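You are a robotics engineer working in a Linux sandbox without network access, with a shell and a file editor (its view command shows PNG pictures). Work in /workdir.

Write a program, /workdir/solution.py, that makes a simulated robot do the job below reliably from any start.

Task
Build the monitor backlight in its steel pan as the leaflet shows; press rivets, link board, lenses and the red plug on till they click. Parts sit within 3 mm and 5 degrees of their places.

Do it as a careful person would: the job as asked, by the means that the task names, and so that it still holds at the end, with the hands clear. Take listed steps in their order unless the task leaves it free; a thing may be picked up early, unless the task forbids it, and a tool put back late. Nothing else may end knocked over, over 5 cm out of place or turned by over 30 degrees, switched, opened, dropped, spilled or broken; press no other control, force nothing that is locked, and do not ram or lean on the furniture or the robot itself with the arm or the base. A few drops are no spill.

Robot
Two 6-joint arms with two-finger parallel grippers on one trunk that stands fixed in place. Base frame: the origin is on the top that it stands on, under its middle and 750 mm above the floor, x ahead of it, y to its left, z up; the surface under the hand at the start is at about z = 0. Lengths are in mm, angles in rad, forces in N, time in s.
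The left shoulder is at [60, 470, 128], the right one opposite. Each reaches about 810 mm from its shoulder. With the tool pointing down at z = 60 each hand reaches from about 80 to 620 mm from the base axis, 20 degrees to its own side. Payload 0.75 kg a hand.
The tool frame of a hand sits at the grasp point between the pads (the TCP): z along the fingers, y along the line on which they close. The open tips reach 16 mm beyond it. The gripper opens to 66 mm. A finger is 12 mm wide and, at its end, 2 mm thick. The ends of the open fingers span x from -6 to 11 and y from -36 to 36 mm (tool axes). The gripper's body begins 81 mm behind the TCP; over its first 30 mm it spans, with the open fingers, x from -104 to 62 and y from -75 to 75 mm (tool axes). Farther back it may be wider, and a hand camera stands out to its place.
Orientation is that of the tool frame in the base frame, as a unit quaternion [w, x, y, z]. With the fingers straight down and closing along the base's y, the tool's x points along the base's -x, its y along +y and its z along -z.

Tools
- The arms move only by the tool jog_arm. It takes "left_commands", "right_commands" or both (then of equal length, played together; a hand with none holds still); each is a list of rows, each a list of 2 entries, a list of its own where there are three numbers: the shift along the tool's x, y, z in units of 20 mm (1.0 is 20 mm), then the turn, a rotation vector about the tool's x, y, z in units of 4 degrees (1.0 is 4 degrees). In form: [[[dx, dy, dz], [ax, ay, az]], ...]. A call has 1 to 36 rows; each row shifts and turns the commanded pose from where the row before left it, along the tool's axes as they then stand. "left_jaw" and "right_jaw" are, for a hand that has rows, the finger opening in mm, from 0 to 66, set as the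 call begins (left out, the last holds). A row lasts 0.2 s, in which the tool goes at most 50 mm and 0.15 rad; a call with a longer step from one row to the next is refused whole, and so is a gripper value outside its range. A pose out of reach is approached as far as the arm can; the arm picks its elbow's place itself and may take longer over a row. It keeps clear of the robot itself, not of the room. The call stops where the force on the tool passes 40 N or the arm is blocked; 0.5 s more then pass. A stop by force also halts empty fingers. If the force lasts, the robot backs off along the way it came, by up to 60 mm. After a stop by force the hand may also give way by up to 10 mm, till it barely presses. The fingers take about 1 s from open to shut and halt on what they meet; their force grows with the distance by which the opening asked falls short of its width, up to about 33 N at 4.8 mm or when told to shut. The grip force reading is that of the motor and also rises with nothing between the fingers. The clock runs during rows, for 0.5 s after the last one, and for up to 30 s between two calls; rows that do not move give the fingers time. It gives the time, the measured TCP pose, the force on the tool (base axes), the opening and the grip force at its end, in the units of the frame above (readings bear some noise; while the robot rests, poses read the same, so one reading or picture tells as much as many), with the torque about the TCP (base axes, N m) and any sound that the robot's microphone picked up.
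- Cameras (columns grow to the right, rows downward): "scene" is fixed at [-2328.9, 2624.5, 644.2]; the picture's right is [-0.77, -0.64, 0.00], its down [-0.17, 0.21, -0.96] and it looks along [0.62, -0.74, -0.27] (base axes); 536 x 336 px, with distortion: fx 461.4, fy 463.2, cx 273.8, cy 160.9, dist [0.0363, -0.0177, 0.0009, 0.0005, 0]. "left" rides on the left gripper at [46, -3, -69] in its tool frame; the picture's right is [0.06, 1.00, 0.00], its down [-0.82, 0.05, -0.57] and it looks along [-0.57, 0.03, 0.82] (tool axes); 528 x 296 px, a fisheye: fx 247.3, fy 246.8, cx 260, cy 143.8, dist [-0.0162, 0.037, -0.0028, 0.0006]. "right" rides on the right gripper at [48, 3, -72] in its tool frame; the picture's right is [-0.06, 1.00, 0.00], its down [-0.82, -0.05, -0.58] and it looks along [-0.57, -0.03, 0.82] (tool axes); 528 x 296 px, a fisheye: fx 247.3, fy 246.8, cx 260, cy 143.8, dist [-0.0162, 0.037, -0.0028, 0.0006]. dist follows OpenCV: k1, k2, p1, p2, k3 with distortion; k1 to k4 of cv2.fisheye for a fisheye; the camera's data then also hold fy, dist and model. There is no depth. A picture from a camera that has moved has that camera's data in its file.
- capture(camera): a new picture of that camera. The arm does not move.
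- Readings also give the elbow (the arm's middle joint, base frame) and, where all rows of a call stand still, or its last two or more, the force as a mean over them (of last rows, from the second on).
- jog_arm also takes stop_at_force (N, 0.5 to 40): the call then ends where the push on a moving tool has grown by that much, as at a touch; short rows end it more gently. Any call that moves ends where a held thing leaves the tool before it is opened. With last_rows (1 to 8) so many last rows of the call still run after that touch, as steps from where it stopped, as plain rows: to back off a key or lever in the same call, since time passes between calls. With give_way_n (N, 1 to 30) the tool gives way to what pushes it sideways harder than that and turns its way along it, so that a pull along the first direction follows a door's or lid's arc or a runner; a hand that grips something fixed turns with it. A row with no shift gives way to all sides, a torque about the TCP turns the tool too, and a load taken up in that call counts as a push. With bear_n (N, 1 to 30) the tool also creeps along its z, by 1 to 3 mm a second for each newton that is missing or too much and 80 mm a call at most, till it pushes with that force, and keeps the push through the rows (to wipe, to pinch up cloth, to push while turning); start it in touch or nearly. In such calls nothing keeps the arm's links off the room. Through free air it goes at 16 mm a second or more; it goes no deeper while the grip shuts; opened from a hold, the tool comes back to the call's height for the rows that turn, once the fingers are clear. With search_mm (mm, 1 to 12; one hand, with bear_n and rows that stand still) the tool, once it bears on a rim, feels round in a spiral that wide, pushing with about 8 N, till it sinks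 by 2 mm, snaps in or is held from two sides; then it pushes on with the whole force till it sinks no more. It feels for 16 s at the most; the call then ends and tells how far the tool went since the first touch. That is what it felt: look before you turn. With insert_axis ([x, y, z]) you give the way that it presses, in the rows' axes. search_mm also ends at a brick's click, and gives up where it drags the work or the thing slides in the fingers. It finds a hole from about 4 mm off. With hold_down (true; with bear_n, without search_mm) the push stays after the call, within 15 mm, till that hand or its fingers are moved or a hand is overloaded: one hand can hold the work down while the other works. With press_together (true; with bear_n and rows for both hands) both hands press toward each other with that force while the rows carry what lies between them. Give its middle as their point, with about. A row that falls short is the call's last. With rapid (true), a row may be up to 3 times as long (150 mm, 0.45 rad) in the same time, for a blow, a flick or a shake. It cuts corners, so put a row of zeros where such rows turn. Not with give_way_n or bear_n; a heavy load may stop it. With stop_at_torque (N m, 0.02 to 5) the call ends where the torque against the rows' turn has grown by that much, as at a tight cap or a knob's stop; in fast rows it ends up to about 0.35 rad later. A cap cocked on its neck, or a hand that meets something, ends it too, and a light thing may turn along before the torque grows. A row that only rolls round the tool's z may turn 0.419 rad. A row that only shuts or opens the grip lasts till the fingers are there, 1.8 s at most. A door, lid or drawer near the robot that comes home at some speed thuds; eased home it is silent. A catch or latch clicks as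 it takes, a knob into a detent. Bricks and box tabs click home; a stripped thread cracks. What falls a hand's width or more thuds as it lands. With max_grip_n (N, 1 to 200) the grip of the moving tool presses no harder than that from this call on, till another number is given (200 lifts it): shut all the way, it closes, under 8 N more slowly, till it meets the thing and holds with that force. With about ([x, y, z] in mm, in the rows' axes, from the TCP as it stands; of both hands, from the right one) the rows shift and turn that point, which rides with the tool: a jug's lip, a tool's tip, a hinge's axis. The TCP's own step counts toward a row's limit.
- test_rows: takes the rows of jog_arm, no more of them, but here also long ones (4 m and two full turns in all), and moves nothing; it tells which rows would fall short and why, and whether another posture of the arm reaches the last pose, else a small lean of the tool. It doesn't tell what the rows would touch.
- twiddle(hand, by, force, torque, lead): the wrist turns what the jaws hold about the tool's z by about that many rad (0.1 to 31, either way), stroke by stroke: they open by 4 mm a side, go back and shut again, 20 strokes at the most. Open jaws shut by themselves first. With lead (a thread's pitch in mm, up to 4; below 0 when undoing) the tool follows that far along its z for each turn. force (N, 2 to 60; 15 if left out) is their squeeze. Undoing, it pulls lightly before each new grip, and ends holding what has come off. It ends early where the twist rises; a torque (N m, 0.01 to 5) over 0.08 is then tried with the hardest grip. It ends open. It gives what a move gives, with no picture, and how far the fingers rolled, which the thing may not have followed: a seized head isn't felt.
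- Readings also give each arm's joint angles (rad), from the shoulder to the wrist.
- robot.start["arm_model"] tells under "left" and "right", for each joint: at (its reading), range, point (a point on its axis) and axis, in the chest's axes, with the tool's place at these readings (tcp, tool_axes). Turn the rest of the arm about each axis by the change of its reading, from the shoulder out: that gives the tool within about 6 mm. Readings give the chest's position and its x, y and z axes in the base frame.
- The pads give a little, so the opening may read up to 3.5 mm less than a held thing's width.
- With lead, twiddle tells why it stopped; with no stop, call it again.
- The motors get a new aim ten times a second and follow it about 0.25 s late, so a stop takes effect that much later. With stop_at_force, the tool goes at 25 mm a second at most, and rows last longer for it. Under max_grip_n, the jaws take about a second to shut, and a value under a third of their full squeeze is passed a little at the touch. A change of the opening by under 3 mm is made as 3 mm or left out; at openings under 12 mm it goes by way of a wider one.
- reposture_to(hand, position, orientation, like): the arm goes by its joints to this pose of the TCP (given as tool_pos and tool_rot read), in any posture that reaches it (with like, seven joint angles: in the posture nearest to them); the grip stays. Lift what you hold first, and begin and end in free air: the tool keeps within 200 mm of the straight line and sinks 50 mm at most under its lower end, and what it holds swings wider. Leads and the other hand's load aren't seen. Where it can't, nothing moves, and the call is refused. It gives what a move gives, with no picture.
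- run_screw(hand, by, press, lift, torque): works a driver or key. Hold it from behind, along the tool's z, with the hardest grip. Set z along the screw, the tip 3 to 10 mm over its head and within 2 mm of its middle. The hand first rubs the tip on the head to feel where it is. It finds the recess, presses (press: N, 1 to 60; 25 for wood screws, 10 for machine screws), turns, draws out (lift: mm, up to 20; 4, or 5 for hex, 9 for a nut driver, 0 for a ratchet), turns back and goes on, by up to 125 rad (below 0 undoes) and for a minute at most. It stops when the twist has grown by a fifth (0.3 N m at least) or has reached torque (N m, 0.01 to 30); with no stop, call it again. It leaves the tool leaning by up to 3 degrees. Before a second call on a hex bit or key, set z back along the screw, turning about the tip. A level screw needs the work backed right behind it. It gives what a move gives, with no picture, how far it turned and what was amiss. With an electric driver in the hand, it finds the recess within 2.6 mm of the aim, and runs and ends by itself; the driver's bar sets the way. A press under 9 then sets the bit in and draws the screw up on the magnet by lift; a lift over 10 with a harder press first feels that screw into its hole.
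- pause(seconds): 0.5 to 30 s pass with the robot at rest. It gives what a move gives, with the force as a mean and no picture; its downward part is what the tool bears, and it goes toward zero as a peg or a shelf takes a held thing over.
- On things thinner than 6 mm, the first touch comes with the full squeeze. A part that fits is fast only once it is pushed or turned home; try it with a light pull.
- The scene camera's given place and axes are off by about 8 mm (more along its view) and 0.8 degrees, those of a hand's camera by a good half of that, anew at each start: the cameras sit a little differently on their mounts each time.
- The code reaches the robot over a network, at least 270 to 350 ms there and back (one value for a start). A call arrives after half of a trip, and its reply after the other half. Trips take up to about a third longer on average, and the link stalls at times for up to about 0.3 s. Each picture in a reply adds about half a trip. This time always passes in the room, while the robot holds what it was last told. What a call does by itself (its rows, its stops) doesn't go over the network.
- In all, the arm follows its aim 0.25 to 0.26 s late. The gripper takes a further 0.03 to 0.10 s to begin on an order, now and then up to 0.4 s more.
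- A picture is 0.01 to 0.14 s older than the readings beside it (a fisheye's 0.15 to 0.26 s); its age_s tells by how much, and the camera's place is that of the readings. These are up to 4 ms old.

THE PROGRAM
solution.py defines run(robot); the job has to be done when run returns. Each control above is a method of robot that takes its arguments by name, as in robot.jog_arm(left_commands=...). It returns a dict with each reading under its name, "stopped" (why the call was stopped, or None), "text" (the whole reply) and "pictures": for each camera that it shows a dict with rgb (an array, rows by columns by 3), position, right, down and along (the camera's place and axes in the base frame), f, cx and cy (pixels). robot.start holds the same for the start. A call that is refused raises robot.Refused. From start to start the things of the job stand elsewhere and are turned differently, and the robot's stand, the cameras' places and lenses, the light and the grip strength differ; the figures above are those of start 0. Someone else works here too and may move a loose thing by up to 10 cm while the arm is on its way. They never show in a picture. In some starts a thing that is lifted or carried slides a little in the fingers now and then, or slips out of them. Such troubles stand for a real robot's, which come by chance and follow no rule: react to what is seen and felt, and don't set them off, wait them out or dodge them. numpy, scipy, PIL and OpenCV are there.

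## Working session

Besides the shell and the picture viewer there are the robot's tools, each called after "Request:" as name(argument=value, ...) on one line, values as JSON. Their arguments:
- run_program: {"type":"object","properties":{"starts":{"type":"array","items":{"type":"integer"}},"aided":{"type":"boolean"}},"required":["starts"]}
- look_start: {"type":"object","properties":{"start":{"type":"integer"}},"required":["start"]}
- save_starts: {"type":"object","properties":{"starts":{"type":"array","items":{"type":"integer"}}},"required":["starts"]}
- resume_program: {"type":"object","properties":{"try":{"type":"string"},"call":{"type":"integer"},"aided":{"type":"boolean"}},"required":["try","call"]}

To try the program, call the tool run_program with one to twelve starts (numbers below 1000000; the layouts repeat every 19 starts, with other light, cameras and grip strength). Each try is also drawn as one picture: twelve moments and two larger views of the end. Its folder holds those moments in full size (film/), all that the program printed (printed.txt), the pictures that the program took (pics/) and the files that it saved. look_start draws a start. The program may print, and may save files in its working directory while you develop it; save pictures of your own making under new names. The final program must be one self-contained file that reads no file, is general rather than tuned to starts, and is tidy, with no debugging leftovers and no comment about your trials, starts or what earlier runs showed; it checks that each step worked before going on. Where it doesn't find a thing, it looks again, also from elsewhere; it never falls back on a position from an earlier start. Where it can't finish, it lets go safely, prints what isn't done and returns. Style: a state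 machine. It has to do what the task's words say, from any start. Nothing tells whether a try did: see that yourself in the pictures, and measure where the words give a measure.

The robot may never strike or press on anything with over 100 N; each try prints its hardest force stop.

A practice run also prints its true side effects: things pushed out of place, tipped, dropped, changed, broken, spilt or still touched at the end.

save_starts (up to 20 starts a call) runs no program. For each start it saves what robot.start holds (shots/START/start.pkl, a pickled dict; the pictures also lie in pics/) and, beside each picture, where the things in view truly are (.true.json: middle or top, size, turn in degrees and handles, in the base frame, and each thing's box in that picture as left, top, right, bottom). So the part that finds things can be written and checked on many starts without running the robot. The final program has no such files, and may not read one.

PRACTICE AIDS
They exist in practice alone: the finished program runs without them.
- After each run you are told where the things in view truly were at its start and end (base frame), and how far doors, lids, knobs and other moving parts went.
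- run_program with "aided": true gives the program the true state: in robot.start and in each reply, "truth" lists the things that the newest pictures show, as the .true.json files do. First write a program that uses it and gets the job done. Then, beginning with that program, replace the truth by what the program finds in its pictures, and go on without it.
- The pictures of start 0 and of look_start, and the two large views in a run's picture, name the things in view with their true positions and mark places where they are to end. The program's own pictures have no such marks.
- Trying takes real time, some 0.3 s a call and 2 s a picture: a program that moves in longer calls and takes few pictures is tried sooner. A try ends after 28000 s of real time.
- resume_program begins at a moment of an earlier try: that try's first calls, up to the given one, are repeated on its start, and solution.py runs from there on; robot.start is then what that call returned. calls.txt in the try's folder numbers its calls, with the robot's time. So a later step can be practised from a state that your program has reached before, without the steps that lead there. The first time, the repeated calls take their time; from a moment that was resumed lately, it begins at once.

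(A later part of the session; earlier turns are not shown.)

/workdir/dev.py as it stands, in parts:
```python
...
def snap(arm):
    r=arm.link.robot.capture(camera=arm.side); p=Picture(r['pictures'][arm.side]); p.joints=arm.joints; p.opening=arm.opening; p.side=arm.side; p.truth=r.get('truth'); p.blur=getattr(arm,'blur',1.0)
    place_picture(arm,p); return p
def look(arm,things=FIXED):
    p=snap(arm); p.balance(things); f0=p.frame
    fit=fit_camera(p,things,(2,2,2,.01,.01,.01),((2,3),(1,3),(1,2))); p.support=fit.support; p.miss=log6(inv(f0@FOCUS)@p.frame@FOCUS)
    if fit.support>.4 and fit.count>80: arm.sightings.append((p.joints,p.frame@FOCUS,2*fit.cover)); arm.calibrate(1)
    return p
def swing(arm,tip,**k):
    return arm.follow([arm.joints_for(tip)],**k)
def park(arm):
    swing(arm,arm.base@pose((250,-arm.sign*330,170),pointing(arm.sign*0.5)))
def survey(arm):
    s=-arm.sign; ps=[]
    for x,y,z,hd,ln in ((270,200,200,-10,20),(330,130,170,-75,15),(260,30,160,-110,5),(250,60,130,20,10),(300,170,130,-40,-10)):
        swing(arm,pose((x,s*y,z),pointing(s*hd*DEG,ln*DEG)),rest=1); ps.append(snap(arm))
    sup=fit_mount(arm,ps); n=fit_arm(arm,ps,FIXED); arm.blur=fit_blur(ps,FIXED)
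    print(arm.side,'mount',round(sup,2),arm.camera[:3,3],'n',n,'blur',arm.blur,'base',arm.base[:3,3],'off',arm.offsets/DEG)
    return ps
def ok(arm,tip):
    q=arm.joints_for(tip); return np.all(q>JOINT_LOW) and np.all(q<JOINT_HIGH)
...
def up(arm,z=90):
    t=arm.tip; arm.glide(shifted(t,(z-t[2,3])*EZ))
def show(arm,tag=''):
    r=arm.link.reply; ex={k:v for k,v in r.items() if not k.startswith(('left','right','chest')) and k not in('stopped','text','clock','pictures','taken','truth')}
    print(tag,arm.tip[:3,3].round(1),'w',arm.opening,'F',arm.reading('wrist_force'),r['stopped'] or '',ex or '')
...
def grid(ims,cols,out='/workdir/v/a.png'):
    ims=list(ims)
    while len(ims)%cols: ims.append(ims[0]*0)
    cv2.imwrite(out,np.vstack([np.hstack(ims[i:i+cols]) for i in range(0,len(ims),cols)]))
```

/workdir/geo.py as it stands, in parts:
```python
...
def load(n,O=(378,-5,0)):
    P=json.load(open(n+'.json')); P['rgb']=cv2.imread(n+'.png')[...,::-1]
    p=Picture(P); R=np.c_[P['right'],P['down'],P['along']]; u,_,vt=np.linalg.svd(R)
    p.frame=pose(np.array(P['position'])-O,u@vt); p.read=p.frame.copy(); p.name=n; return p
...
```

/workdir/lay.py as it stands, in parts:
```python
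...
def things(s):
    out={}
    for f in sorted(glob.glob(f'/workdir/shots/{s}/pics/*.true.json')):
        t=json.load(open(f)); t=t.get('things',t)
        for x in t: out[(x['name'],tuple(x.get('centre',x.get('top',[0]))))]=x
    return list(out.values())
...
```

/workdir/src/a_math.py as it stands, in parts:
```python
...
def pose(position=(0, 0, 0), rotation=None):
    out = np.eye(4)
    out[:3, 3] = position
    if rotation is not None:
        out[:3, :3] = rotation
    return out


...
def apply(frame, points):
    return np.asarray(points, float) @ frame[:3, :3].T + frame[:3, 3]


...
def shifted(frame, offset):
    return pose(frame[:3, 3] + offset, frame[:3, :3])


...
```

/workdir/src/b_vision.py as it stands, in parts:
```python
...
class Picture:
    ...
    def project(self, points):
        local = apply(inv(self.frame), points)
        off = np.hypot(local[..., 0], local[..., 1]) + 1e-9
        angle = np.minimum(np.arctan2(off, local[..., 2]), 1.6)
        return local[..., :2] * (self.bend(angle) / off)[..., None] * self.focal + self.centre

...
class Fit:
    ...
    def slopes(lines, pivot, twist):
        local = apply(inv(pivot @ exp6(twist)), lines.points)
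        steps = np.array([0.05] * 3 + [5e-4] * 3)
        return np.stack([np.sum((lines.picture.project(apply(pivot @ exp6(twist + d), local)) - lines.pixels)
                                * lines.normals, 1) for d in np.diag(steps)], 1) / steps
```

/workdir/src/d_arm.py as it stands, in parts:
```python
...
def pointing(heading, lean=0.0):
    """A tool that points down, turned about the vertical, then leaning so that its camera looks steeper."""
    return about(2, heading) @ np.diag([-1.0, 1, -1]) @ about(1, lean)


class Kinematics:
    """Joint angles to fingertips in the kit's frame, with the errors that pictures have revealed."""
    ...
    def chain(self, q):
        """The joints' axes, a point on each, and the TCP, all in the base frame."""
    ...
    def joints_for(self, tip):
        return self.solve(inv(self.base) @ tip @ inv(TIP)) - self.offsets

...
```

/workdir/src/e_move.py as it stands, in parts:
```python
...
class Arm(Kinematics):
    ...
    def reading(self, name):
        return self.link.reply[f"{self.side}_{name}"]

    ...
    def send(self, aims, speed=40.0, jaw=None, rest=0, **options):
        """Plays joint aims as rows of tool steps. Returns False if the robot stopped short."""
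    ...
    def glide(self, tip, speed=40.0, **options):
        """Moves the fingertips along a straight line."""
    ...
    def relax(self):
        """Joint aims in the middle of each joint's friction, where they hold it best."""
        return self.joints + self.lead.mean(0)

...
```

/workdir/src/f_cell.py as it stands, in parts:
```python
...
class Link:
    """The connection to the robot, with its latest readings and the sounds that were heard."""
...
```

```bash
cd /workdir; cat dev.py solution.py t10.py lay.py; python3 lay.py
```

```text
import sys; sys.path.insert(0,'/workdir/src'); sys.path.insert(0,'/workdir')
from f_cell import *
import pickle,time
np.set_printoptions(suppress=True,linewidth=190,precision=2)
FIXED=[(KIT,np.eye(4))]+[(BAR,pose((0,y,REST_TOP),about(2,np.pi/2))) for y in REST_YS]
def snap(arm):
    r=arm.link.robot.capture(camera=arm.side); p=Picture(r['pictures'][arm.side]); p.joints=arm.joints; p.opening=arm.opening; p.side=arm.side; p.truth=r.get('truth'); p.blur=getattr(arm,'blur',1.0)
    place_picture(arm,p); return p
def look(arm,things=FIXED):
    p=snap(arm); p.balance(things); f0=p.frame
    fit=fit_camera(p,things,(2,2,2,.01,.01,.01),((2,3),(1,3),(1,2))); p.support=fit.support; p.miss=log6(inv(f0@FOCUS)@p.frame@FOCUS)
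    if fit.support>.4 and fit.count>80: arm.sightings.append((p.joints,p.frame@FOCUS,2*fit.cover)); arm.calibrate(1)
    return p
def swing(arm,tip,**k):
    return arm.follow([arm.joints_for(tip)],**k)
def park(arm):
    swing(arm,arm.base@pose((250,-arm.sign*330,170),pointing(arm.sign*0.5)))
def survey(arm):
    s=-arm.sign; ps=[]
    for x,y,z,hd,ln in ((270,200,200,-10,20),(330,130,170,-75,15),(260,30,160,-110,5),(250,60,130,20,10),(300,170,130,-40,-10)):
        swing(arm,pose((x,s*y,z),pointing(s*hd*DEG,ln*DEG)),rest=1); ps.append(snap(arm))
    sup=fit_mount(arm,ps); n=fit_arm(arm,ps,FIXED); arm.blur=fit_blur(ps,FIXED)
    print(arm.side,'mount',round(sup,2),arm.camera[:3,3],'n',n,'blur',arm.blur,'base',arm.base[:3,3],'off',arm.offsets/DEG)
    return ps
def ok(arm,tip):
    q=arm.joints_for(tip); return np.all(q>JOINT_LOW) and np.all(q<JOINT_HIGH)
def natural(arm,p):
    d=np.array(p)-apply(arm.base,arm.shoulder); return np.arctan2(d[1],d[0])
def truth(robot,name):
    T=robot.start['truth']; O=np.array([t['centre'] for t in T if 'pan' in t['name']][0],float); O[2]=0
    return [dict(t,p=np.array(t['centre'])-O) for t in T if name in t['name']]
def grip(arm,w,rest=5,**k):
    arm.send([],jaw=w,rest=rest,**k); return arm.opening
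def up(arm,z=90):
    t=arm.tip; arm.glide(shifted(t,(z-t[2,3])*EZ))
def show(arm,tag=''):
    r=arm.link.reply; ex={k:v for k,v in r.items() if not k.startswith(('left','right','chest')) and k not in('stopped','text','clock','pictures','taken','truth')}
    print(tag,arm.tip[:3,3].round(1),'w',arm.opening,'F',arm.reading('wrist_force'),r['stopped'] or '',ex or '')
def hand_points():
    pts=[(x,y,z) for x in np.linspace(-107,59,8) for y in np.linspace(-75,75,7) for z in (-97,-127,-160)]
    pts+=[(x*k,y,z) for z,k,w in ((0,.2,35),(-20,.5,43),(-40,.8,52),(-65,1.2,60)) for x in (-24,0,20) for y in (-w,w)]
    return np.array(pts,float)
def crop(p,centre,half=40,scale=6,gain=1.0,things=None,gamma=1.0):
    u,v=p.project(np.array(centre,float)); hx,hy=(half,half) if np.isscalar(half) else half
    M=np.array([[scale,0,(hx-u)*scale],[0,scale,(hy-v)*scale]],float)
    im=cv2.warpAffine(p.rgb[...,::-1].copy(),M,(int(2*hx*scale),int(2*hy*scale)),flags=cv2.INTER_CUBIC)
    im=np.clip(255*(np.clip(im*gain,0,255)/255)**gamma,0,255).astype(np.uint8)
    if things:
        pts=edge_points(p,things,4/scale)[0]; eye=p.frame[:3,3]
        near=cast(eye,unit(pts-eye),list(things)+p.riders())[0]; pts=pts[near*(np.linalg.norm(pts-eye,axis=1)-.6)<1]
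        for x,y in p.project(pts)@M[:,:2].T+M[:,2]:
            if 0<=x<im.shape[1]-1 and 0<=y<im.shape[0]-1: im[int(round(y)),int(round(x))]=(0,255,0)
    return im
def grid(ims,cols,out='/workdir/v/a.png'):
    ims=list(ims)
    while len(ims)%cols: ims.append(ims[0]*0)
    cv2.imwrite(out,np.vstack([np.hstack(ims[i:i+cols]) for i in range(0,len(ims),cols)]))
import sys; sys.path.insert(0,'/workdir')
from dev import *
def run(robot):
    link=Link(robot); L,R=Arm('left',link),Arm('right',link); out={}
    rng=np.random.default_rng(1)
    def views(A,name,c,spec):
        out[name]=[]; c=np.array(c,float); n=natural(A,c)
        for hd,ln,C in spec:
            for k in range(60):
                Rm=pointing(n+(hd+rng.normal()*k)*DEG,ln*DEG*(1-k/100)); T=pose(c-Rm@C,Rm); T[2,3]=max(T[2,3],45)
                if ok(A,T) and A.joints_for(T)[1]>-.3 and apply(T,hand_points())[:,0].max()<200: break
            else: continue
            swing(A,shifted(T,30*EZ)); A.glide(T); out[name].append(look(A))
        up(A,120)
    S=[(-130,-30,(25,0,30)),(-70,25,(10,0,30)),(-20,-35,(25,0,30)),(30,10,(10,0,30)),(80,-35,(25,0,30)),(140,0,(15,0,30))]
    park(L); survey(R)
    t=truth(robot,'link')[0]
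    views(R,'link',t['p'],[(a,b,(15,0,50)) for a,b,_ in S])
    if t['tilt']==0:
        t=[t for t in truth(robot,'lens') if t['tilt']==0 and t['p'][1]<-200][0]; views(R,'lens',t['p'],S[1:5])
        t=[t for t in truth(robot,'rivet') if t['tilt']>45][0]; views(R,'rivet',t['p'],S)
        park(R); survey(L)
        views(L,'plug',truth(robot,'plug')[0]['p'],S)
        views(L,'bar',(-60,200,17),S[::2]); views(L,'bar2',(50,200,17),S[1::2])
    pickle.dump(out,open('out.pkl','wb'))
from dev import *
from geo import bundle
o=pickle.load(open('runs/011_start0/out.pkl','rb')); o2=pickle.load(open('runs/011_start12/out.pkl','rb'))
def G(g): return type('G',(),g)
def lens(g): g=G(g); return [lathe(0,0,[(g.R,0),(g.R,g.h1),(g.R-.5,g.h2),(6.5,g.h3),(3.5,g.H)],'lens')]
def rivet(g): g=G(g); return [lathe(0,0,[(g.R,0),(g.R,g.H)],'black'),lathe(0,0,[(g.r-.6,-g.L),(g.r,1-g.L),(g.r,0)],'black')]
def link(g):
    g=G(g); S=[box((-g.l,g.l),(-g.w,g.w),(0,g.t),'green'),box((-g.sl,g.sl),(-g.sw,g.sw),(g.t,g.sh),'cream'),box((-g.hl,g.hl),(-g.hw,g.hw),(g.sh-.1,g.sh+.02),'hole'),peg(0,0,g.cr,-g.ch,0,'cream')]
    return S+[box((s*g.ex-g.el,s*g.ex+g.el),(-g.ew,g.ew),(-g.eh,0),'cream') for s in (-1,1)]
def plug(g): g=G(g); return [box((-g.l,g.l),(-g.w,g.w),(0,g.h),'red'),box((-g.nl,g.nl),(-g.nw,g.nw),(-g.nh,0),'cream')]
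def bar(g):
    g=G(g); S=[box((-g.w,g.w),(-g.l,g.l),(0,g.t),'white'),box((-g.bw,g.bw),(g.by-g.bt,g.by+g.bt),(g.t,g.bh),'brass')]
    S+=[peg(0,y,g.hr,g.t-.1,g.t+.02,'hole') for y in (g.h1,g.h2)]
    for y in (g.l0,g.l1,g.l2): S+=[lathe(0,y,[(g.r,g.t),(g.r,g.ph)],'white'),box((-g.ys,g.ys),(y-g.ys,y+g.ys),(g.pt-.1,g.pt+.02),'yellow')]
    return S
def start(shape,pics,guesses,fixed):
    res=[]
    for T in guesses:
        f=Fit(pics,[(shape,T)],fixed,T,(3,3,3,.2,.2,.2),((3,4),(2,4),(1,3),(1,2))); res.append((f.support,f.motion@T))
    res.sort(key=lambda r:-r[0]); print([round(r[0],2) for r in res[:8]]); return res[0][1]
def refine(name,fn,g,sets,fixed=FIXED):
    pics=[]; g=dict(g); names=list(g)
    for k,(ps,guesses) in enumerate(sets):
        T=start(fn(g),ps,guesses,fixed)
        for p in ps: p.key=k; p.T=T; p.fixed=fixed
        pics+=ps; g.update({f'p{k}_{i}':0. for i in range(6)})
    place=lambda g,p:p.T@exp6(np.array([g[f'p{p.key}_{i}'] for i in range(6)])*[1,1,1,.03,.03,.03])
    import io,contextlib; b=io.StringIO()
    with contextlib.redirect_stdout(b): g=bundle(pics,list(range(len(pics))),lambda g,p:[(fn(g),place(g,p))],g,list(g),(.1,.1,.1,.0005,.0005,.0005),6,2,gs=.7)
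    b=b.getvalue().split('\n'); print(name,b[-3],' '.join(x for x in b[-2].split() if '_' not in x))
    for ps,_ in sets: T=place(g,ps[0]); print('   at',T[:3,3],'z axis',T[:3,2])
    return [(p,[(fn(g),place(g,p))]) for p in pics]
Y=lambda n:[about(2,a) for a in np.arange(n)*2*np.pi/n]
a=refine('lens',lens,dict(R=8.5,h1=6,h2=7.5,h3=9,H=10),[(o['lens'],[pose((33,-232,7))])])
b=refine('rivet',rivet,dict(R=6,H=9,r=2,L=7),[(o['rivet'],[pose((50,-141,13),r@about(1,np.pi/2))@pose((0,0,-1)) for r in Y(12)])])
c=refine('plug',plug,dict(l=9,w=6,h=13,nl=6,nw=2,nh=7),[(o['plug'],[pose((52,140,13),r@about(0,np.pi/2))@pose((0,0,-3)) for r in Y(12)])])
d=refine('link',link,dict(l=44,w=8,t=1.6,sl=9.5,sw=5.7,sh=9,hl=6.2,hw=2.4,cr=5.3,ch=7.5,ex=34,el=6.3,ew=4.4,eh=7.5),[(o['link'],[pose((-82,-280,14.5))]),(o2['link'],[pose((-18,-362,8),r@about(0,109*DEG)) for r in Y(36)])])
e=refine('bar',bar,dict(w=9.1,l=100,t=2.4,bw=2.9,by=92,bt=.9,bh=7.6,hr=1.9,h1=70,h2=-88,l0=46,l1=-9.5,l2=-65,r=3.9,ph=5,pt=6,ys=1.9),[(o['bar']+o['bar2'],[FIXED[1][1]])],[FIXED[0]])
ims=[crop(p,t[0][1][:3,3]+4*EZ,30,5,1.2,t,gamma=.8) for p,t in a]+[crop(p,(-55,185,20),30,5,.9,t) for p,t in e[:2]]
ims+=[crop(p,(50,-141,13),30,5,2,t,gamma=.7) for p,t in b]+[crop(p,(52,140,13),37.5,4,1.1,t,gamma=.8) for p,t in c]
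ims+=[crop(p,t[0][1][:3,3],50,3,1.1,t,gamma=.8) for p,t in d[::2]]
grid(ims,6)
import json,glob,sys
def things(s):
    out={}
    for f in sorted(glob.glob(f'/workdir/shots/{s}/pics/*.true.json')):
        t=json.load(open(f)); t=t.get('things',t)
        for x in t: out[(x['name'],tuple(x.get('centre',x.get('top',[0]))))]=x
    return list(out.values())
if __name__=='__main__':
  for s in range(19):
    T=things(s); O=[x for x in T if 'pan' in x['name']][0]['centre']
    def f(x): c=x['centre']; return f"({c[0]-O[0]:.0f},{c[1]-O[1]:.0f}"+(f",z{c[2]:.0f}" if c[2]<11 or c[2]>15.5 else '')+')'
    print(s,[int(v) for v in O[:2]],'L',''.join(f(x)+(f"t{x['tilt']}" if x['tilt']>2 else '') for x in T if 'lens' in x['name']),
      '\n    R',' '.join(f(x)+f"y{x['yaw']:.0f}t{x['tilt']}" for x in T if 'rivet' in x['name']),'K',' '.join(f(x)+f"y{x['yaw']:.0f}t{x['tilt']}" for x in T if 'link' in x['name']),'P',' '.join(f(x)+f"y{x['yaw']:.0f}t{x['tilt']}" for x in T if 'plug' in x['name']),'B',' '.join(f(x)+f"y{x['yaw']:.0f}" for x in T if 'bar' in x['name'] and (abs(x['yaw'])>0 or x['tilt']>0 or x['centre'][0]!=O[0])))
0 [378, -5] L (96,34)(33,-232)(17,-326,z9)t38(140,-154)(103,-326,z9)t36(166,-310,z9)t39 
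    R (50,-141)y-64t91 (-20,-250,z17)y-90t0 K (-82,-280)y90t0 P (52,140)y-62t90 B 
1 [328, 45] L (-42,-170)(101,-258)(34,-329,z5)(129,74)(128,-308)(6,-289) 
    R (79,-184)y-56t91 (-16,-339,z6)y-92t91 K (-90,-225)y0t0 P (53,142)y153t90 B 
2 [328, 45] L (-45,-152)(9,-258)(43,-267)(142,-210)(101,-275)(150,-280) 
    R (2,-163)y18t91 (-47,-375,z6)y-146t91 K (-82,-292)y-73t0 P (93,137)y131t86 B 
3 [278, -5] L (-12,-157)(154,-329,z5)(132,-287)(27,-153)(146,-231)(30,-237) 
    R (131,84)y-54t91 (-42,-378,z6)y86t91 K (-88,-283)y163t0 P (-6,59,z16)y6t90 B 
4 [328, 45] L (99,-75)(49,-314)(123,-314)(101,46)(10,-289)(72,-277) 
    R (99,-107)y-22t91 (-113,-352,z6)y-143t91 K (-90,-225)y0t0 P (53,142)y-121t90 B 
5 [278, -5] L (132,-177)(166,-231,z9)t42(41,-310)(109,-69)(117,-325,z9)t39(150,-283) 
    R (12,-157)y-2t91 (-52,-212)y-43t91 K (-83,-347,z8)y92t0 P (131,114)y-1t90 B 
6 [328, 45] L (104,-85)(170,-325,z5)(1,-224)(140,-128)(6,-312)(105,-314) 
    R (123,-201)y-80t91 (-55,-220)y25t91 K (-67,-307)y-34t0 P (125,76)y-30t90 B 
7 [328, 45] L (101,-136)(23,-327,z9)t33(94,-297)(89,142)(134,-222)(17,-260) 
    R (148,-144)y36t91 (-88,-328,z6)y170t91 K (-90,-225)y0t0 P (101,14)y9t90 B 
8 [278, 45] L (94,-13)(125,-327,z9)t31(165,-299,z9)t41(143,-52)(135,-252)(27,-290) 
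    R (107,-77)y-27t91 (-15,-276)y-77t91 K (-46,-220)y-93t0 P (51,142)y-10t90 B 
9 [378, 45] L (65,-277)(65,-318)(144,-134)(25,-225)(138,-226) 
    R (-77,-202)y-72t91 K (-58,-352)y25t6 P (107,30)y-75t90 B 
10 [328, 45] L (139,-89)(0,-304)(29,-227)(21,-266)(38,-329,z5) 
    R (139,-198)y47t91 (-86,-231)y-33t91 K (-112,-329)y-149t52 P (50,142)y-6t90 B 
11 [328, -5] L (126,-178)(51,-303)(126,-280)(63,-206)(169,-322,z5)(15,-268) 
    R (109,48)y-59t91 (-57,-256)y14t91 K (-97,-331)y135t58 P (55,139)y105t90 B 
12 [328, 45] L (13,-183)(68,-262)(143,-233)(-34,-170)(13,-234)(26,-287) 
    R (110,-181)y-39t91 (-57,-201)y42t91 K (-18,-362,z8)y-140t109 P (139,-14)y81t90 B 
13 [328, 45] L (100,6)(67,-258)(71,-312)(-17,-180)(139,-290)(13,-268) 
    R (99,-108)y-3t91 (-71,-339,z6)y88t91 K (-57,-250)y-173t0 P (49,140)y10t90 B 
14 [328, 45] L (98,4)(188,-232,z5)t180(88,-237)(40,-188)(107,-298)(11,-310) 
    R (33,-141)y-67t91 (-48,-223)y90t91 K (-84,-329)y-32t52 P (-6,59,z16)y12t90 B 
15 [328, 45] L (140,102)(158,-263)(16,-346,z5)t180(-8,-173)(23,-228)(169,-325,z5) 
    R (-71,-276)y-12t91 K (-21,-329)y-3t6 P (95,-27)y-39t87 B 
16 [328, 45] L (127,39)(37,-326,z9)t42(154,-286)(93,24)(71,-284)(139,-252) 
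    R (-7,-395,z6)y-44t91 K (-71,-213)y-155t0 P (115,76)y26t90 B 
17 [378, 45] L (142,-127)(34,-326,z9)t39(121,-318)(106,-133)(154,-282)(10,-270) 
    R (141,-36)y24t91 (-40,-302)y-25t91 K (-90,-225)y0t0 P (-2,53,z16)y-74t90 B 
18 [328, 45] L (134,45)(106,-326,z9)t35(151,-312)(-5,140)(106,-253)(153,-275) 
    R (127,-30)y-61t91 (-37,-228)y-33t91 K (-39,-311)y-1t0 P (112,77)y-49t90 B 
```

View /workdir/v/a.png

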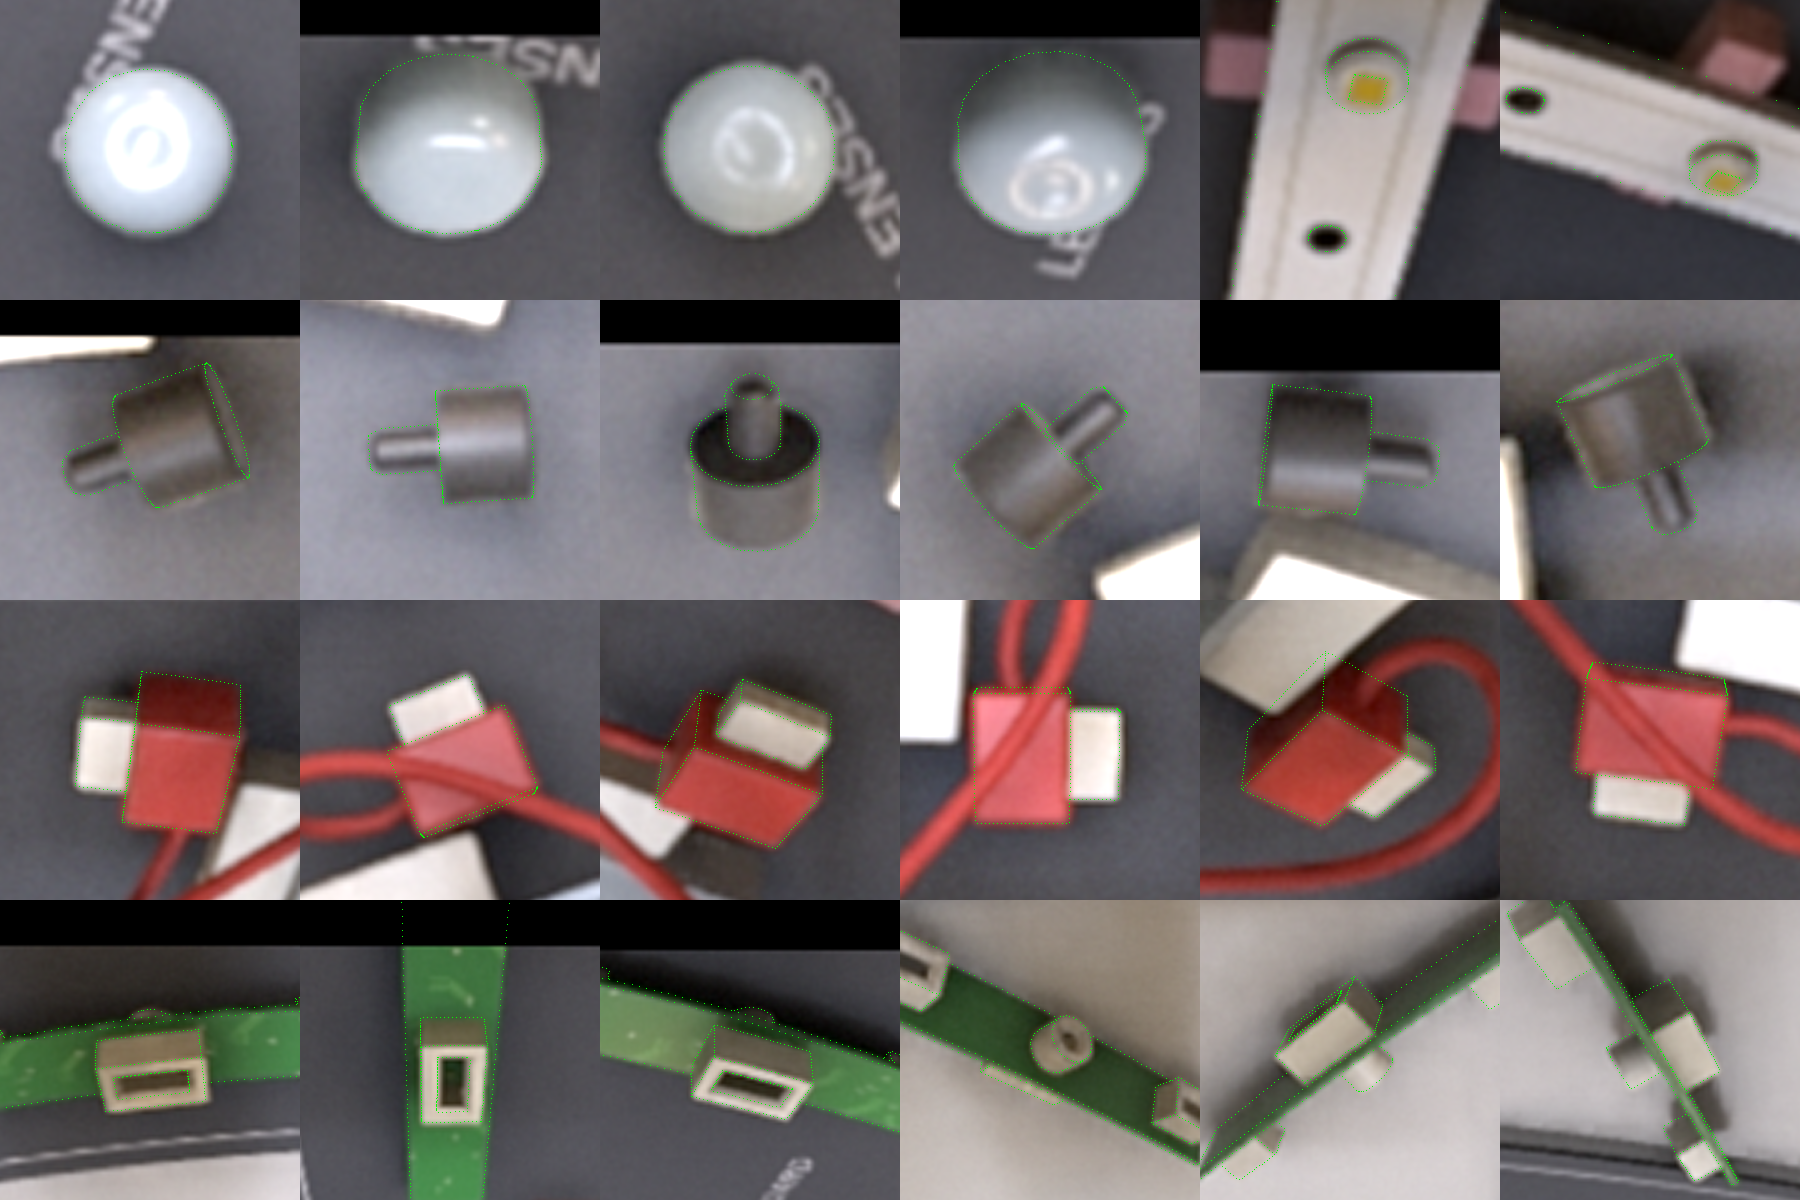

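```bash
cd /workdir; rm -f kitpics.pkl; ls runs runs/011_start0; ls shots/9/pics; python3 -c "
import json
t=json.load(open('shots/9/pics/000_right.true.json'))
t=t.get('things',t) if isinstance(t,dict) else t
for x in t[:30]: print({k:v for k,v in x.items() if k!='box'})
" | cut -c1-260
```

```text
runs:
002_start0
003_start0
004_start0
005_start0
005_start12
006_start0
007_start1
007_start4
008_start0
009_start0
010_start0
011_start0
011_start12

runs/011_start0:
calls.txt
film
film.png
out.pkl
pics
printed.txt
solution.py
000_left.json
000_left.png
000_left.true.json
000_right.json
000_right.png
000_right.true.json
000_scene.json
000_scene.png
000_scene.true.json
{'name': 'white light bar', 'centre': [378.0, 230.0, 19.0], 'size': [200.0, 18.0, 8.0], 'yaw': 0.0, 'tilt': 0, 'foot_top_z': [15.0, 23.0]}
{'name': 'white light bar', 'centre': [378.0, 295.0, 19.0], 'size': [200.0, 18.0, 8.0], 'yaw': 0.0, 'tilt': 0, 'foot_top_z': [15.0, 23.0]}
{'name': 'round lens', 'centre': [443.0, -232.0, 12.0], 'size': [17.0, 17.0, 10.0], 'yaw': 148.0, 'tilt': 0, 'foot_top_z': [7.0, 17.0]}
{'name': 'round lens', 'centre': [443.0, -273.0, 12.0], 'size': [17.0, 17.0, 10.0], 'yaw': -163.0, 'tilt': 0, 'foot_top_z': [7.0, 17.0]}
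{'name': 'round lens', 'centre': [522.0, -89.0, 12.0], 'size': [17.0, 17.0, 10.0], 'yaw': 67.0, 'tilt': 0, 'foot_top_z': [7.0, 17.0]}
{'name': 'round lens', 'centre': [403.0, -180.0, 12.0], 'size': [17.0, 17.0, 10.0], 'yaw': -113.0, 'tilt': 0, 'foot_top_z': [7.0, 17.0]}
{'name': 'round lens', 'centre': [516.0, -181.0, 12.0], 'size': [17.0, 17.0, 10.0], 'yaw': -147.0, 'tilt': 0, 'foot_top_z': [7.0, 17.0]}
{'name': 'black push rivet', 'centre': [301.0, -157.0, 13.0], 'size': [12.0, 12.0, 16.0], 'yaw': -72.0, 'tilt': 91, 'foot_top_z': [6.0, 20.0]}
{'name': 'green link board', 'centre': [320.0, -307.0, 12.0], 'size': [16.0, 88.0, 17.0], 'yaw': 25.0, 'tilt': 6, 'foot_top_z': [-1.0, 25.0]}
{'name': 'red power plug', 'centre': [485.0, 75.0, 13.0], 'size': [12.0, 18.0, 20.0], 'yaw': -75.0, 'tilt': 90, 'foot_top_z': [7.0, 19.0]}
{'name': 'steel backlight pan', 'centre': [378.0, 45.0, 17.0], 'size': [230.0, 136.0, 19.0], 'yaw': -90.0, 'tilt': 0, 'foot_top_z': [7.0, 26.0]}
{'name': 'black kit board', 'centre': [378.0, 45.0, 8.0], 'size': [640.0, 320.0, 16.0], 'yaw': -90.0, 'tilt': 0, 'foot_top_z': [0.0, 16.0]}
{'name': 'red power lead', 'centre': [495.0, 119.0, 14.0], 'corners': [[443.0, 115.0, 23.0], [490.0, 84.0, 13.0], [524.0, 116.0, 13.0], [513.0, 140.0, 9.0]], 'top_z': 24.0}
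{'name': 'leaflet', 'centre': [646.0, 45.0, 133.0], 'size': [420.0, 193.0, 265.0], 'yaw': -90.0, 'tilt': 0, 'foot_top_z': [0.0, 265.0]}
{'name': 'yellow cloth', 'centre': [404.0, 472.0, 22.0], 'corners': [[291.0, 446.0, 14.0], [294.0, 441.0, 1.0], [492.0, 472.0, 23.0], [475.0, 546.0, 2.0]], 'top_z': 76.0, 'own_corners': [[294.0, 441.0, 1.0], [417.0, 435.0, 1.0], [448.0, 553.0, 1.0], [375.0, 41
```

```bash
cd /workdir; python3 - <<'E'
from lay import *
import collections
seen=collections.defaultdict(list)
for s in range(19):
    T=things(s); O=[x for x in T if 'pan' in x['name']][0]['centre']
    for x in T:
        if any(k in x['name'] for k in('lens','rivet','link','plug','bar','pan','board','lead','cloth')): continue
        c=x['centre']; seen[x['name']].append((s,int(c[0]-O[0]),int(c[1]-O[1]),[int(v) for v in x.get('size',[])],int(x.get('yaw',0))))
for k,v in seen.items():
    print(k,len(v)); 
    for grp in (v[:4],):print('  ',grp)
    import numpy as np
    a=np.array([e[1:3] for e in v]); print('   x',a[:,0].min(),a[:,0].max(),'y',sorted(set((a[:,1]//10*10).tolist())),'yaw',sorted(set(e[4] for e in v)))
for s in range(19):
    T=things(s); O=np.array([x for x in T if 'pan' in x['name']][0]['centre']);O[2]=0
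    for x in T:
        if 'lead' in x['name']: print(s,(np.array(x['corners'])-O).astype(int).tolist(),x['top_z']); break
E
cat > solution.py <<'E'
import sys; sys.path.insert(0,'/workdir')
from dev import *
def run(robot):
    link=Link(robot); L,R=Arm('left',link),Arm('right',link); out={'hand':[],'press':[]}
    park(L); survey(R); park(R); survey(L)
    swing(L,pose((-60,70,90),pointing(0)))
    # right camera looks level along +y
    Rm=pointing(np.pi/2,-40*DEG); T=pose((-60,-130,170),Rm); print(ok(R,T),R.joints_for(T)); swing(R,T)
    for hd in (0,-90,-170):
        swing(L,pose((-60,70,90),pointing(hd*DEG)),rest=2); p=snap(R); p.other=L.tip; out['hand'].append(p)
    park(L)
    for c,hd,ln in (((-110,-60),60,0),((-110,60),70,-20)):
        T=pose((*c,40),pointing(hd*DEG,ln*DEG)); swing(R,shifted(T,40*EZ)); R.glide(T,jaw=0); look(R); R.glide(shifted(T,-28*EZ)); R.glide(shifted(T,-33.5*EZ)); show(R,'touch')
        q0=R.joints; J=R.slopes(q0,R.tip[:3,3]); a0=R.relax()
        for F in ((0,0,-5),(0,0,-10),(0,0,-15),(0,0,-20),(0,0,-28),(4,0,-28),(0,4,-28),(0,0,-15),(0,0,-5)):
            R.send([a0+J[:3].T@np.array(F,float)/STIFFNESS],speed=10,rest=2); show(R,str(F))
            out['press'].append(dict(q=R.joints,aim=R.aim,F=R.reading('wrist_force'),M=R.reading('torque'),want=F))
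        up(R,80)
    pickle.dump(out,open('out.pkl','wb'))
E
```

```text
leaflet 18
   [(0, 268, 0, [420, 193, 265], -90), (1, 268, 0, [420, 193, 265], -90), (2, 268, 0, [420, 193, 265], -90), (4, 268, 0, [420, 193, 265], -90)]
   x 268 273 y [-20, 0, 20] yaw [-91, -90, -89]
hinges carton 1
   [(3, 300, 470, [95, 72, 51], -93)]
   x 300 300 y [470] yaw [-93]
bezel clips carton 1
   [(3, 310, 350, [85, 66, 41], -96)]
   x 310 310 y [350] yaw [-96]
feet carton 1
   [(15, 310, -430, [91, 64, 50], -83)]
   x 310 310 y [-430] yaw [-83]
0 [[26, 141, 25], [65, 70, 23], [89, 83, 29], [37, 141, 36]] 37.0
1 [[63, 141, 13], [65, 70, 23], [113, 75, 20], [111, 120, 11]] 25.0
2 [[65, 70, 23], [103, 51, 25], [121, 57, 16], [90, 128, 14]] 26.0
4 [[62, 143, 13], [65, 70, 23], [109, 77, 20], [109, 129, 11]] 24.0
5 [[65, 70, 23], [72, 70, 24], [123, 119, 13], [88, 148, 10]] 24.0
6 [[65, 70, 23], [122, 85, 13], [119, 125, 13], [98, 136, 9]] 24.0
7 [[65, 70, 23], [94, 21, 13], [127, 70, 32], [117, 89, 22]] 33.0
8 [[58, 149, 13], [65, 70, 23], [97, 77, 23], [95, 152, 14]] 24.0
9 [[65, 70, 23], [112, 39, 13], [146, 71, 13], [135, 95, 9]] 24.0
10 [[55, 150, 13], [65, 70, 23], [94, 76, 23], [90, 157, 17]] 24.0
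11 [[65, 70, 23], [105, 67, 23], [123, 92, 15], [59, 130, 13]] 25.0
12 [[65, 70, 23], [106, -24, 13], [132, -20, 13], [75, 69, 24]] 24.0
13 [[53, 163, 13], [65, 70, 23], [90, 78, 22], [71, 167, 17]] 24.0
14 [[2, 76, 16], [-4, 68, 16], [88, 68, 38], [88, 69, 41]] 59.0
15 [[65, 70, 23], [87, -21, 15], [87, -21, 15], [108, 66, 27]] 36.0
16 [[83, 122, 25], [65, 70, 23], [106, 72, 13], [85, 122, 31]] 39.0
17 [[-15, 38, 15], [-7, 22, 13], [80, 53, 24], [75, 68, 24]] 25.0
18 [[65, 70, 23], [79, 71, 24], [128, 123, 12], [107, 134, 9]] 24.0
```

Request:
run_program(starts=[0], aided=true)

```text
start 0: the program ran to its end; ended at 114 s after 61 calls; force stops 0; side effects: none; picture: runs/012_start0/film.png
truly, at the start (base frame, mm): white light bar middle [378.0, 180.0, 19.0], turned 0.0 degrees; white light bar middle [378.0, 245.0, 19.0], turned 0.0 degrees; round lens middle [474.0, 29.0, 12.0], turned 139.0 degrees; round lens middle [411.0, -237.0, 12.0], turned 120.0 degrees; round lens middle [395.0, -331.0, 9.0], turned 1.0 degrees; black push rivet middle [428.0, -146.0, 13.0], turned -64.0 degrees; round lens middle [518.0, -159.0, 12.0], turned 158.0 degrees; round lens middle [481.0, -331.0, 9.0], turned 111.0 degrees; round lens middle [544.0, -315.0, 9.0], turned 24.0 degrees; black push rivet middle [358.0, -255.0, 17.0], turned -90.0 degrees; green link board middle [296.0, -285.0, 15.0], turned 90.0 degrees; red power plug middle [430.0, 135.0, 13.0], turned -62.0 degrees; red power lead middle [438.0, 109.0, 29.0]; steel backlight pan middle [378.0, -5.0, 17.0], turned -90.0 degrees; black kit board middle [378.0, -5.0, 8.0], turned -90.0 degrees; leaflet middle [646.0, -5.0, 133.0], turned -90.0 degrees
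truly, at the end (base frame, mm): white light bar middle [378.0, 180.0, 19.0], turned 0.0 degrees; white light bar middle [378.0, 245.0, 19.0], turned 0.0 degrees; round lens middle [474.0, 29.0, 12.0], turned 139.0 degrees; black push rivet middle [428.0, -146.0, 13.0], turned -64.0 degrees; round lens middle [518.0, -159.0, 12.0], turned 158.0 degrees; green link board middle [296.0, -285.0, 15.0], turned 90.0 degrees; red power plug middle [430.0, 135.0, 13.0], turned -62.0 degrees; steel backlight pan middle [378.0, -5.0, 17.0], turned -90.0 degrees; black kit board middle [378.0, -5.0, 8.0], turned -90.0 degrees; red power lead middle [438.0, 109.0, 29.0]; yellow cloth middle [404.0, 422.0, 22.0], its own corners [[294.0, 391.0, 1.0], [417.0, 385.0, 1.0], [448.0, 503.0, 1.0], [375.0, 368.0, 22.0]], 18% lying open; spares box lid flap middle [277.0, 45.0, -218.0], turned to 0.0 degrees (shut 90.0, open 0.0); spares box lid middle [361.0, 45.0, -218.0], turned to -0.0 degrees (shut 90.0, open 0.0); spares box back wall middle [450.0, 45.0, -218.0], turned to -0.0 degrees (shut 90.0, open 0.0); leaflet middle [646.0, -5.0, 133.0], turned -90.0 degrees; coils carton middle [308.0, 434.0, -194.0], turned -91.0 degrees
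truly, parts that move: spares box lid flap turns from 90 (shut) to 0 (open) degrees: 0 at the start, 0 to 0 on the way, 0 at the end; spares box lid turns from 90 (shut) to 0 (open) degrees: -0 at the start, -0 to -0 on the way, -0 at the end; spares box back wall turns from 90 (shut) to 0 (open) degrees: -0 at the start, -0 to -0 on the way, -0 at the end
right mount 0.77 [ 39.06   3.61 -84.87] n 5 blur 0.9 base [-385.11    6.9     1.18] off [ 0.   -0.06  0.13 -2.47 -0.38  4.78]
left mount 0.75 [ 49.53   0.9  -97.06] n 5 blur 0.9 base [-375.2     5.11    0.72] off [-0.    0.11  0.17  0.52  0.04 -2.6 ]
True [ 0.64 -0.06  1.95  0.74  0.92 -1.35]
touch [-109.4  -62.     7.6] w 0.0 F [1.9, 0.6, 8.3]  
(0, 0, -5) [-109.4  -62.     7.6] w 0.0 F [-0.4, -0.1, 4.5]  
(0, 0, -10) [-109.4  -62.     7.6] w 0.0 F [-1.3, -2.3, 8.4]  
(0, 0, -15) [-109.4  -62.     7.5] w 0.0 F [-1.2, -1.4, 13.2]  
(0, 0, -20) [-109.3  -62.     7.5] w 0.0 F [-0.2, 0.6, 19.0]  
(0, 0, -28) [-109.3  -62.1    7.5] w 0.0 F [-0.2, 1.3, 28.0]  
(4, 0, -28) [-109.1  -62.1    7.5] w 0.0 F [-13.0, -3.3, 26.3]  
(0, 4, -28) [-109.2  -62.     7.4] w 0.0 F [-0.8, -11.2, 28.0]  
(0, 0, -15) [-109.3  -61.9    7.5] w 0.0 F [-1.5, -1.6, 14.3]  
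(0, 0, -5) [-109.3  -62.     7.6] w 0.0 F [0.5, 0.2, 3.7]  
touch [-109.5   60.1    9.5] w 0.0 F [-1.0, -0.9, 10.0]  
(0, 0, -5) [-109.5   60.1    9.5] w 0.0 F [0.4, -0.1, 4.0]  
(0, 0, -10) [-109.4   60.1    9.4] w 0.0 F [0.7, 3.2, 7.1]  
(0, 0, -15) [-109.4   59.8    9.4] w 0.0 F [1.5, 6.3, 11.8]  
(0, 0, -20) [-109.4   59.9    9.3] w 0.0 F [0.9, 5.8, 16.1]  
(0, 0, -28) [-109.3   59.8    9.3] w 0.0 F [3.4, 10.3, 21.7]  
(4, 0, -28) [-109.3   59.8    9.4] w 0.0 F [-4.2, 13.1, 24.1]  
(0, 4, -28) [-109.4   59.7    9.2] w 0.0 F [2.8, -0.6, 24.2]  
(0, 0, -15) [-109.5   59.7    9.4] w 0.0 F [2.0, 7.0, 12.2]  
(0, 0, -5) [-109.5   59.7    9.5] w 0.0 F [0.1, 1.3, 4.6]
```

```bash
cd /workdir; cat > t11.py <<'E'
from dev import *
o=pickle.load(open('runs/012_start0/out.pkl','rb')); K=Kinematics('right')
tau=[];d=[]
for e in o['press']:
    J=K.slopes(e['q'],K.chain(e['q'])[2][:3,3]); t=-J.T@np.r_[e['F'],np.array(e['M'])*1000]/1000; tau.append(t); d.append(e['aim']-e['q']); print(e['want'],(d[-1]*1000).round(0),t)
tau=np.array(tau);d=np.array(d)
for j in range(6):
    A=np.c_[d[:,j],np.arange(18)<9,np.arange(18)>=9]; c,res=np.linalg.lstsq(A,tau[:,j],rcond=None)[:2]; print(j,c,np.sqrt(res/18))
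ims=[]
for p in o['hand']:
    im=cv2.resize(np.clip(255*(p.rgb[...,::-1]/255)**.6,0,255).astype(np.uint8),None,fx=1.8,fy=1.8,interpolation=cv2.INTER_CUBIC)
    ax=0 if abs(p.other[0,0])>.7 else 1
    for a in range(-120,121,20):
        for z in range(-160,1,20):
            P=np.zeros(3);P[ax]=a;P[2]=z; u=p.project(apply(p.other,P))*1.8+.4
            cv2.circle(im,tuple(u.astype(int)),2 if (a%100==0 or z%100==0) else 1,(0,255,0) if a>=0 else (0,0,255),-1)
    ims.append(im)
grid(ims,2)
E
python3 t11.py
```

```text
(0, 0, -5) [ 0.  4.  6.  3. -4.  1.] [-0.1   2.01  1.07 -0.06 -0.08 -0.04]
(0, 0, -10) [ 0. 13. 11.  3. -4.  1.] [ 0.02  3.57  1.32 -0.06 -0.52 -0.06]
(0, 0, -15) [-1. 22. 15.  4. -2. -4.] [-0.17  5.96  2.98 -0.15 -0.25 -0.02]
(0, 0, -20) [-1. 31. 21.  4. -3. -4.] [-0.2   8.62  5.06 -0.14 -0.02 -0.01]
(0, 0, -28) [-1. 45. 30.  5. -3. -4.] [-0.36 12.67  7.51 -0.25 -0.03  0.  ]
(4, 0, -28) [-50.  43.  28. -32. -15.  -4.] [-4.4  11.06  3.86 -2.07 -1.81 -0.16]
(0, 4, -28) [ 21.  42.  26.  32. -27.   2.] [ 1.81 11.68  3.84  0.97 -2.08  0.22]
(0, 0, -15) [ 3. 22. 17. -4. -3.  2.] [-0.23  6.29  3.03 -0.22 -0.45 -0.04]
(0, 0, -5) [ 1.  3.  8.  2. -6. -2.] [ 0.14  1.63  1.01  0.   -0.02  0.02]
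(0, 0, -5) [ 0.  3. 14.  2.  2.  4.] [0.23 2.37 1.5  0.08 0.41 0.02]
(0, 0, -10) [-1. 13. 23.  3. 10.  3.] [-0.29  4.49  3.6  -0.21  1.26 -0.03]
(0, 0, -15) [-2. 24. 30.  6. 19. -4.] [-0.5   7.36  6.09 -0.27  2.07 -0.04]
(0, 0, -20) [-2. 34. 38.  5. 28. -4.] [-0.72  9.94  7.57 -0.3   2.46 -0.  ]
(0, 0, -28) [-3. 51. 51.  6. 42. -5.] [-0.4  13.67 11.14 -0.31  3.86  0.01]
(4, 0, -28) [-59.  47.  55. -23.  25.  -7.] [-4.84 14.61 11.48 -1.58  3.56 -0.15]
(0, 4, -28) [18. 48. 49. 25. 16. -2.] [ 1.4  13.76  8.5   0.5   1.85  0.24]
(0, 0, -15) [-0. 23. 33.  1. 14. -1.] [-0.45  7.7   6.52 -0.28  2.28  0.  ]
(0, 0, -5) [-0.  1. 19.  5. -6. -0.] [-0.22  2.8   2.04 -0.08  0.63  0.01]
0 [82.96 -0.15 -0.2 ] [0.2]
1 [251.97   0.77   1.67] [0.48]
2 [232.19  -0.89  -1.54] [0.83]
3 [45.11 -0.3  -0.42] [0.19]
4 [79.72  0.01  0.72] [0.38]
5 [10.35  0.    0.03] [0.09]
```

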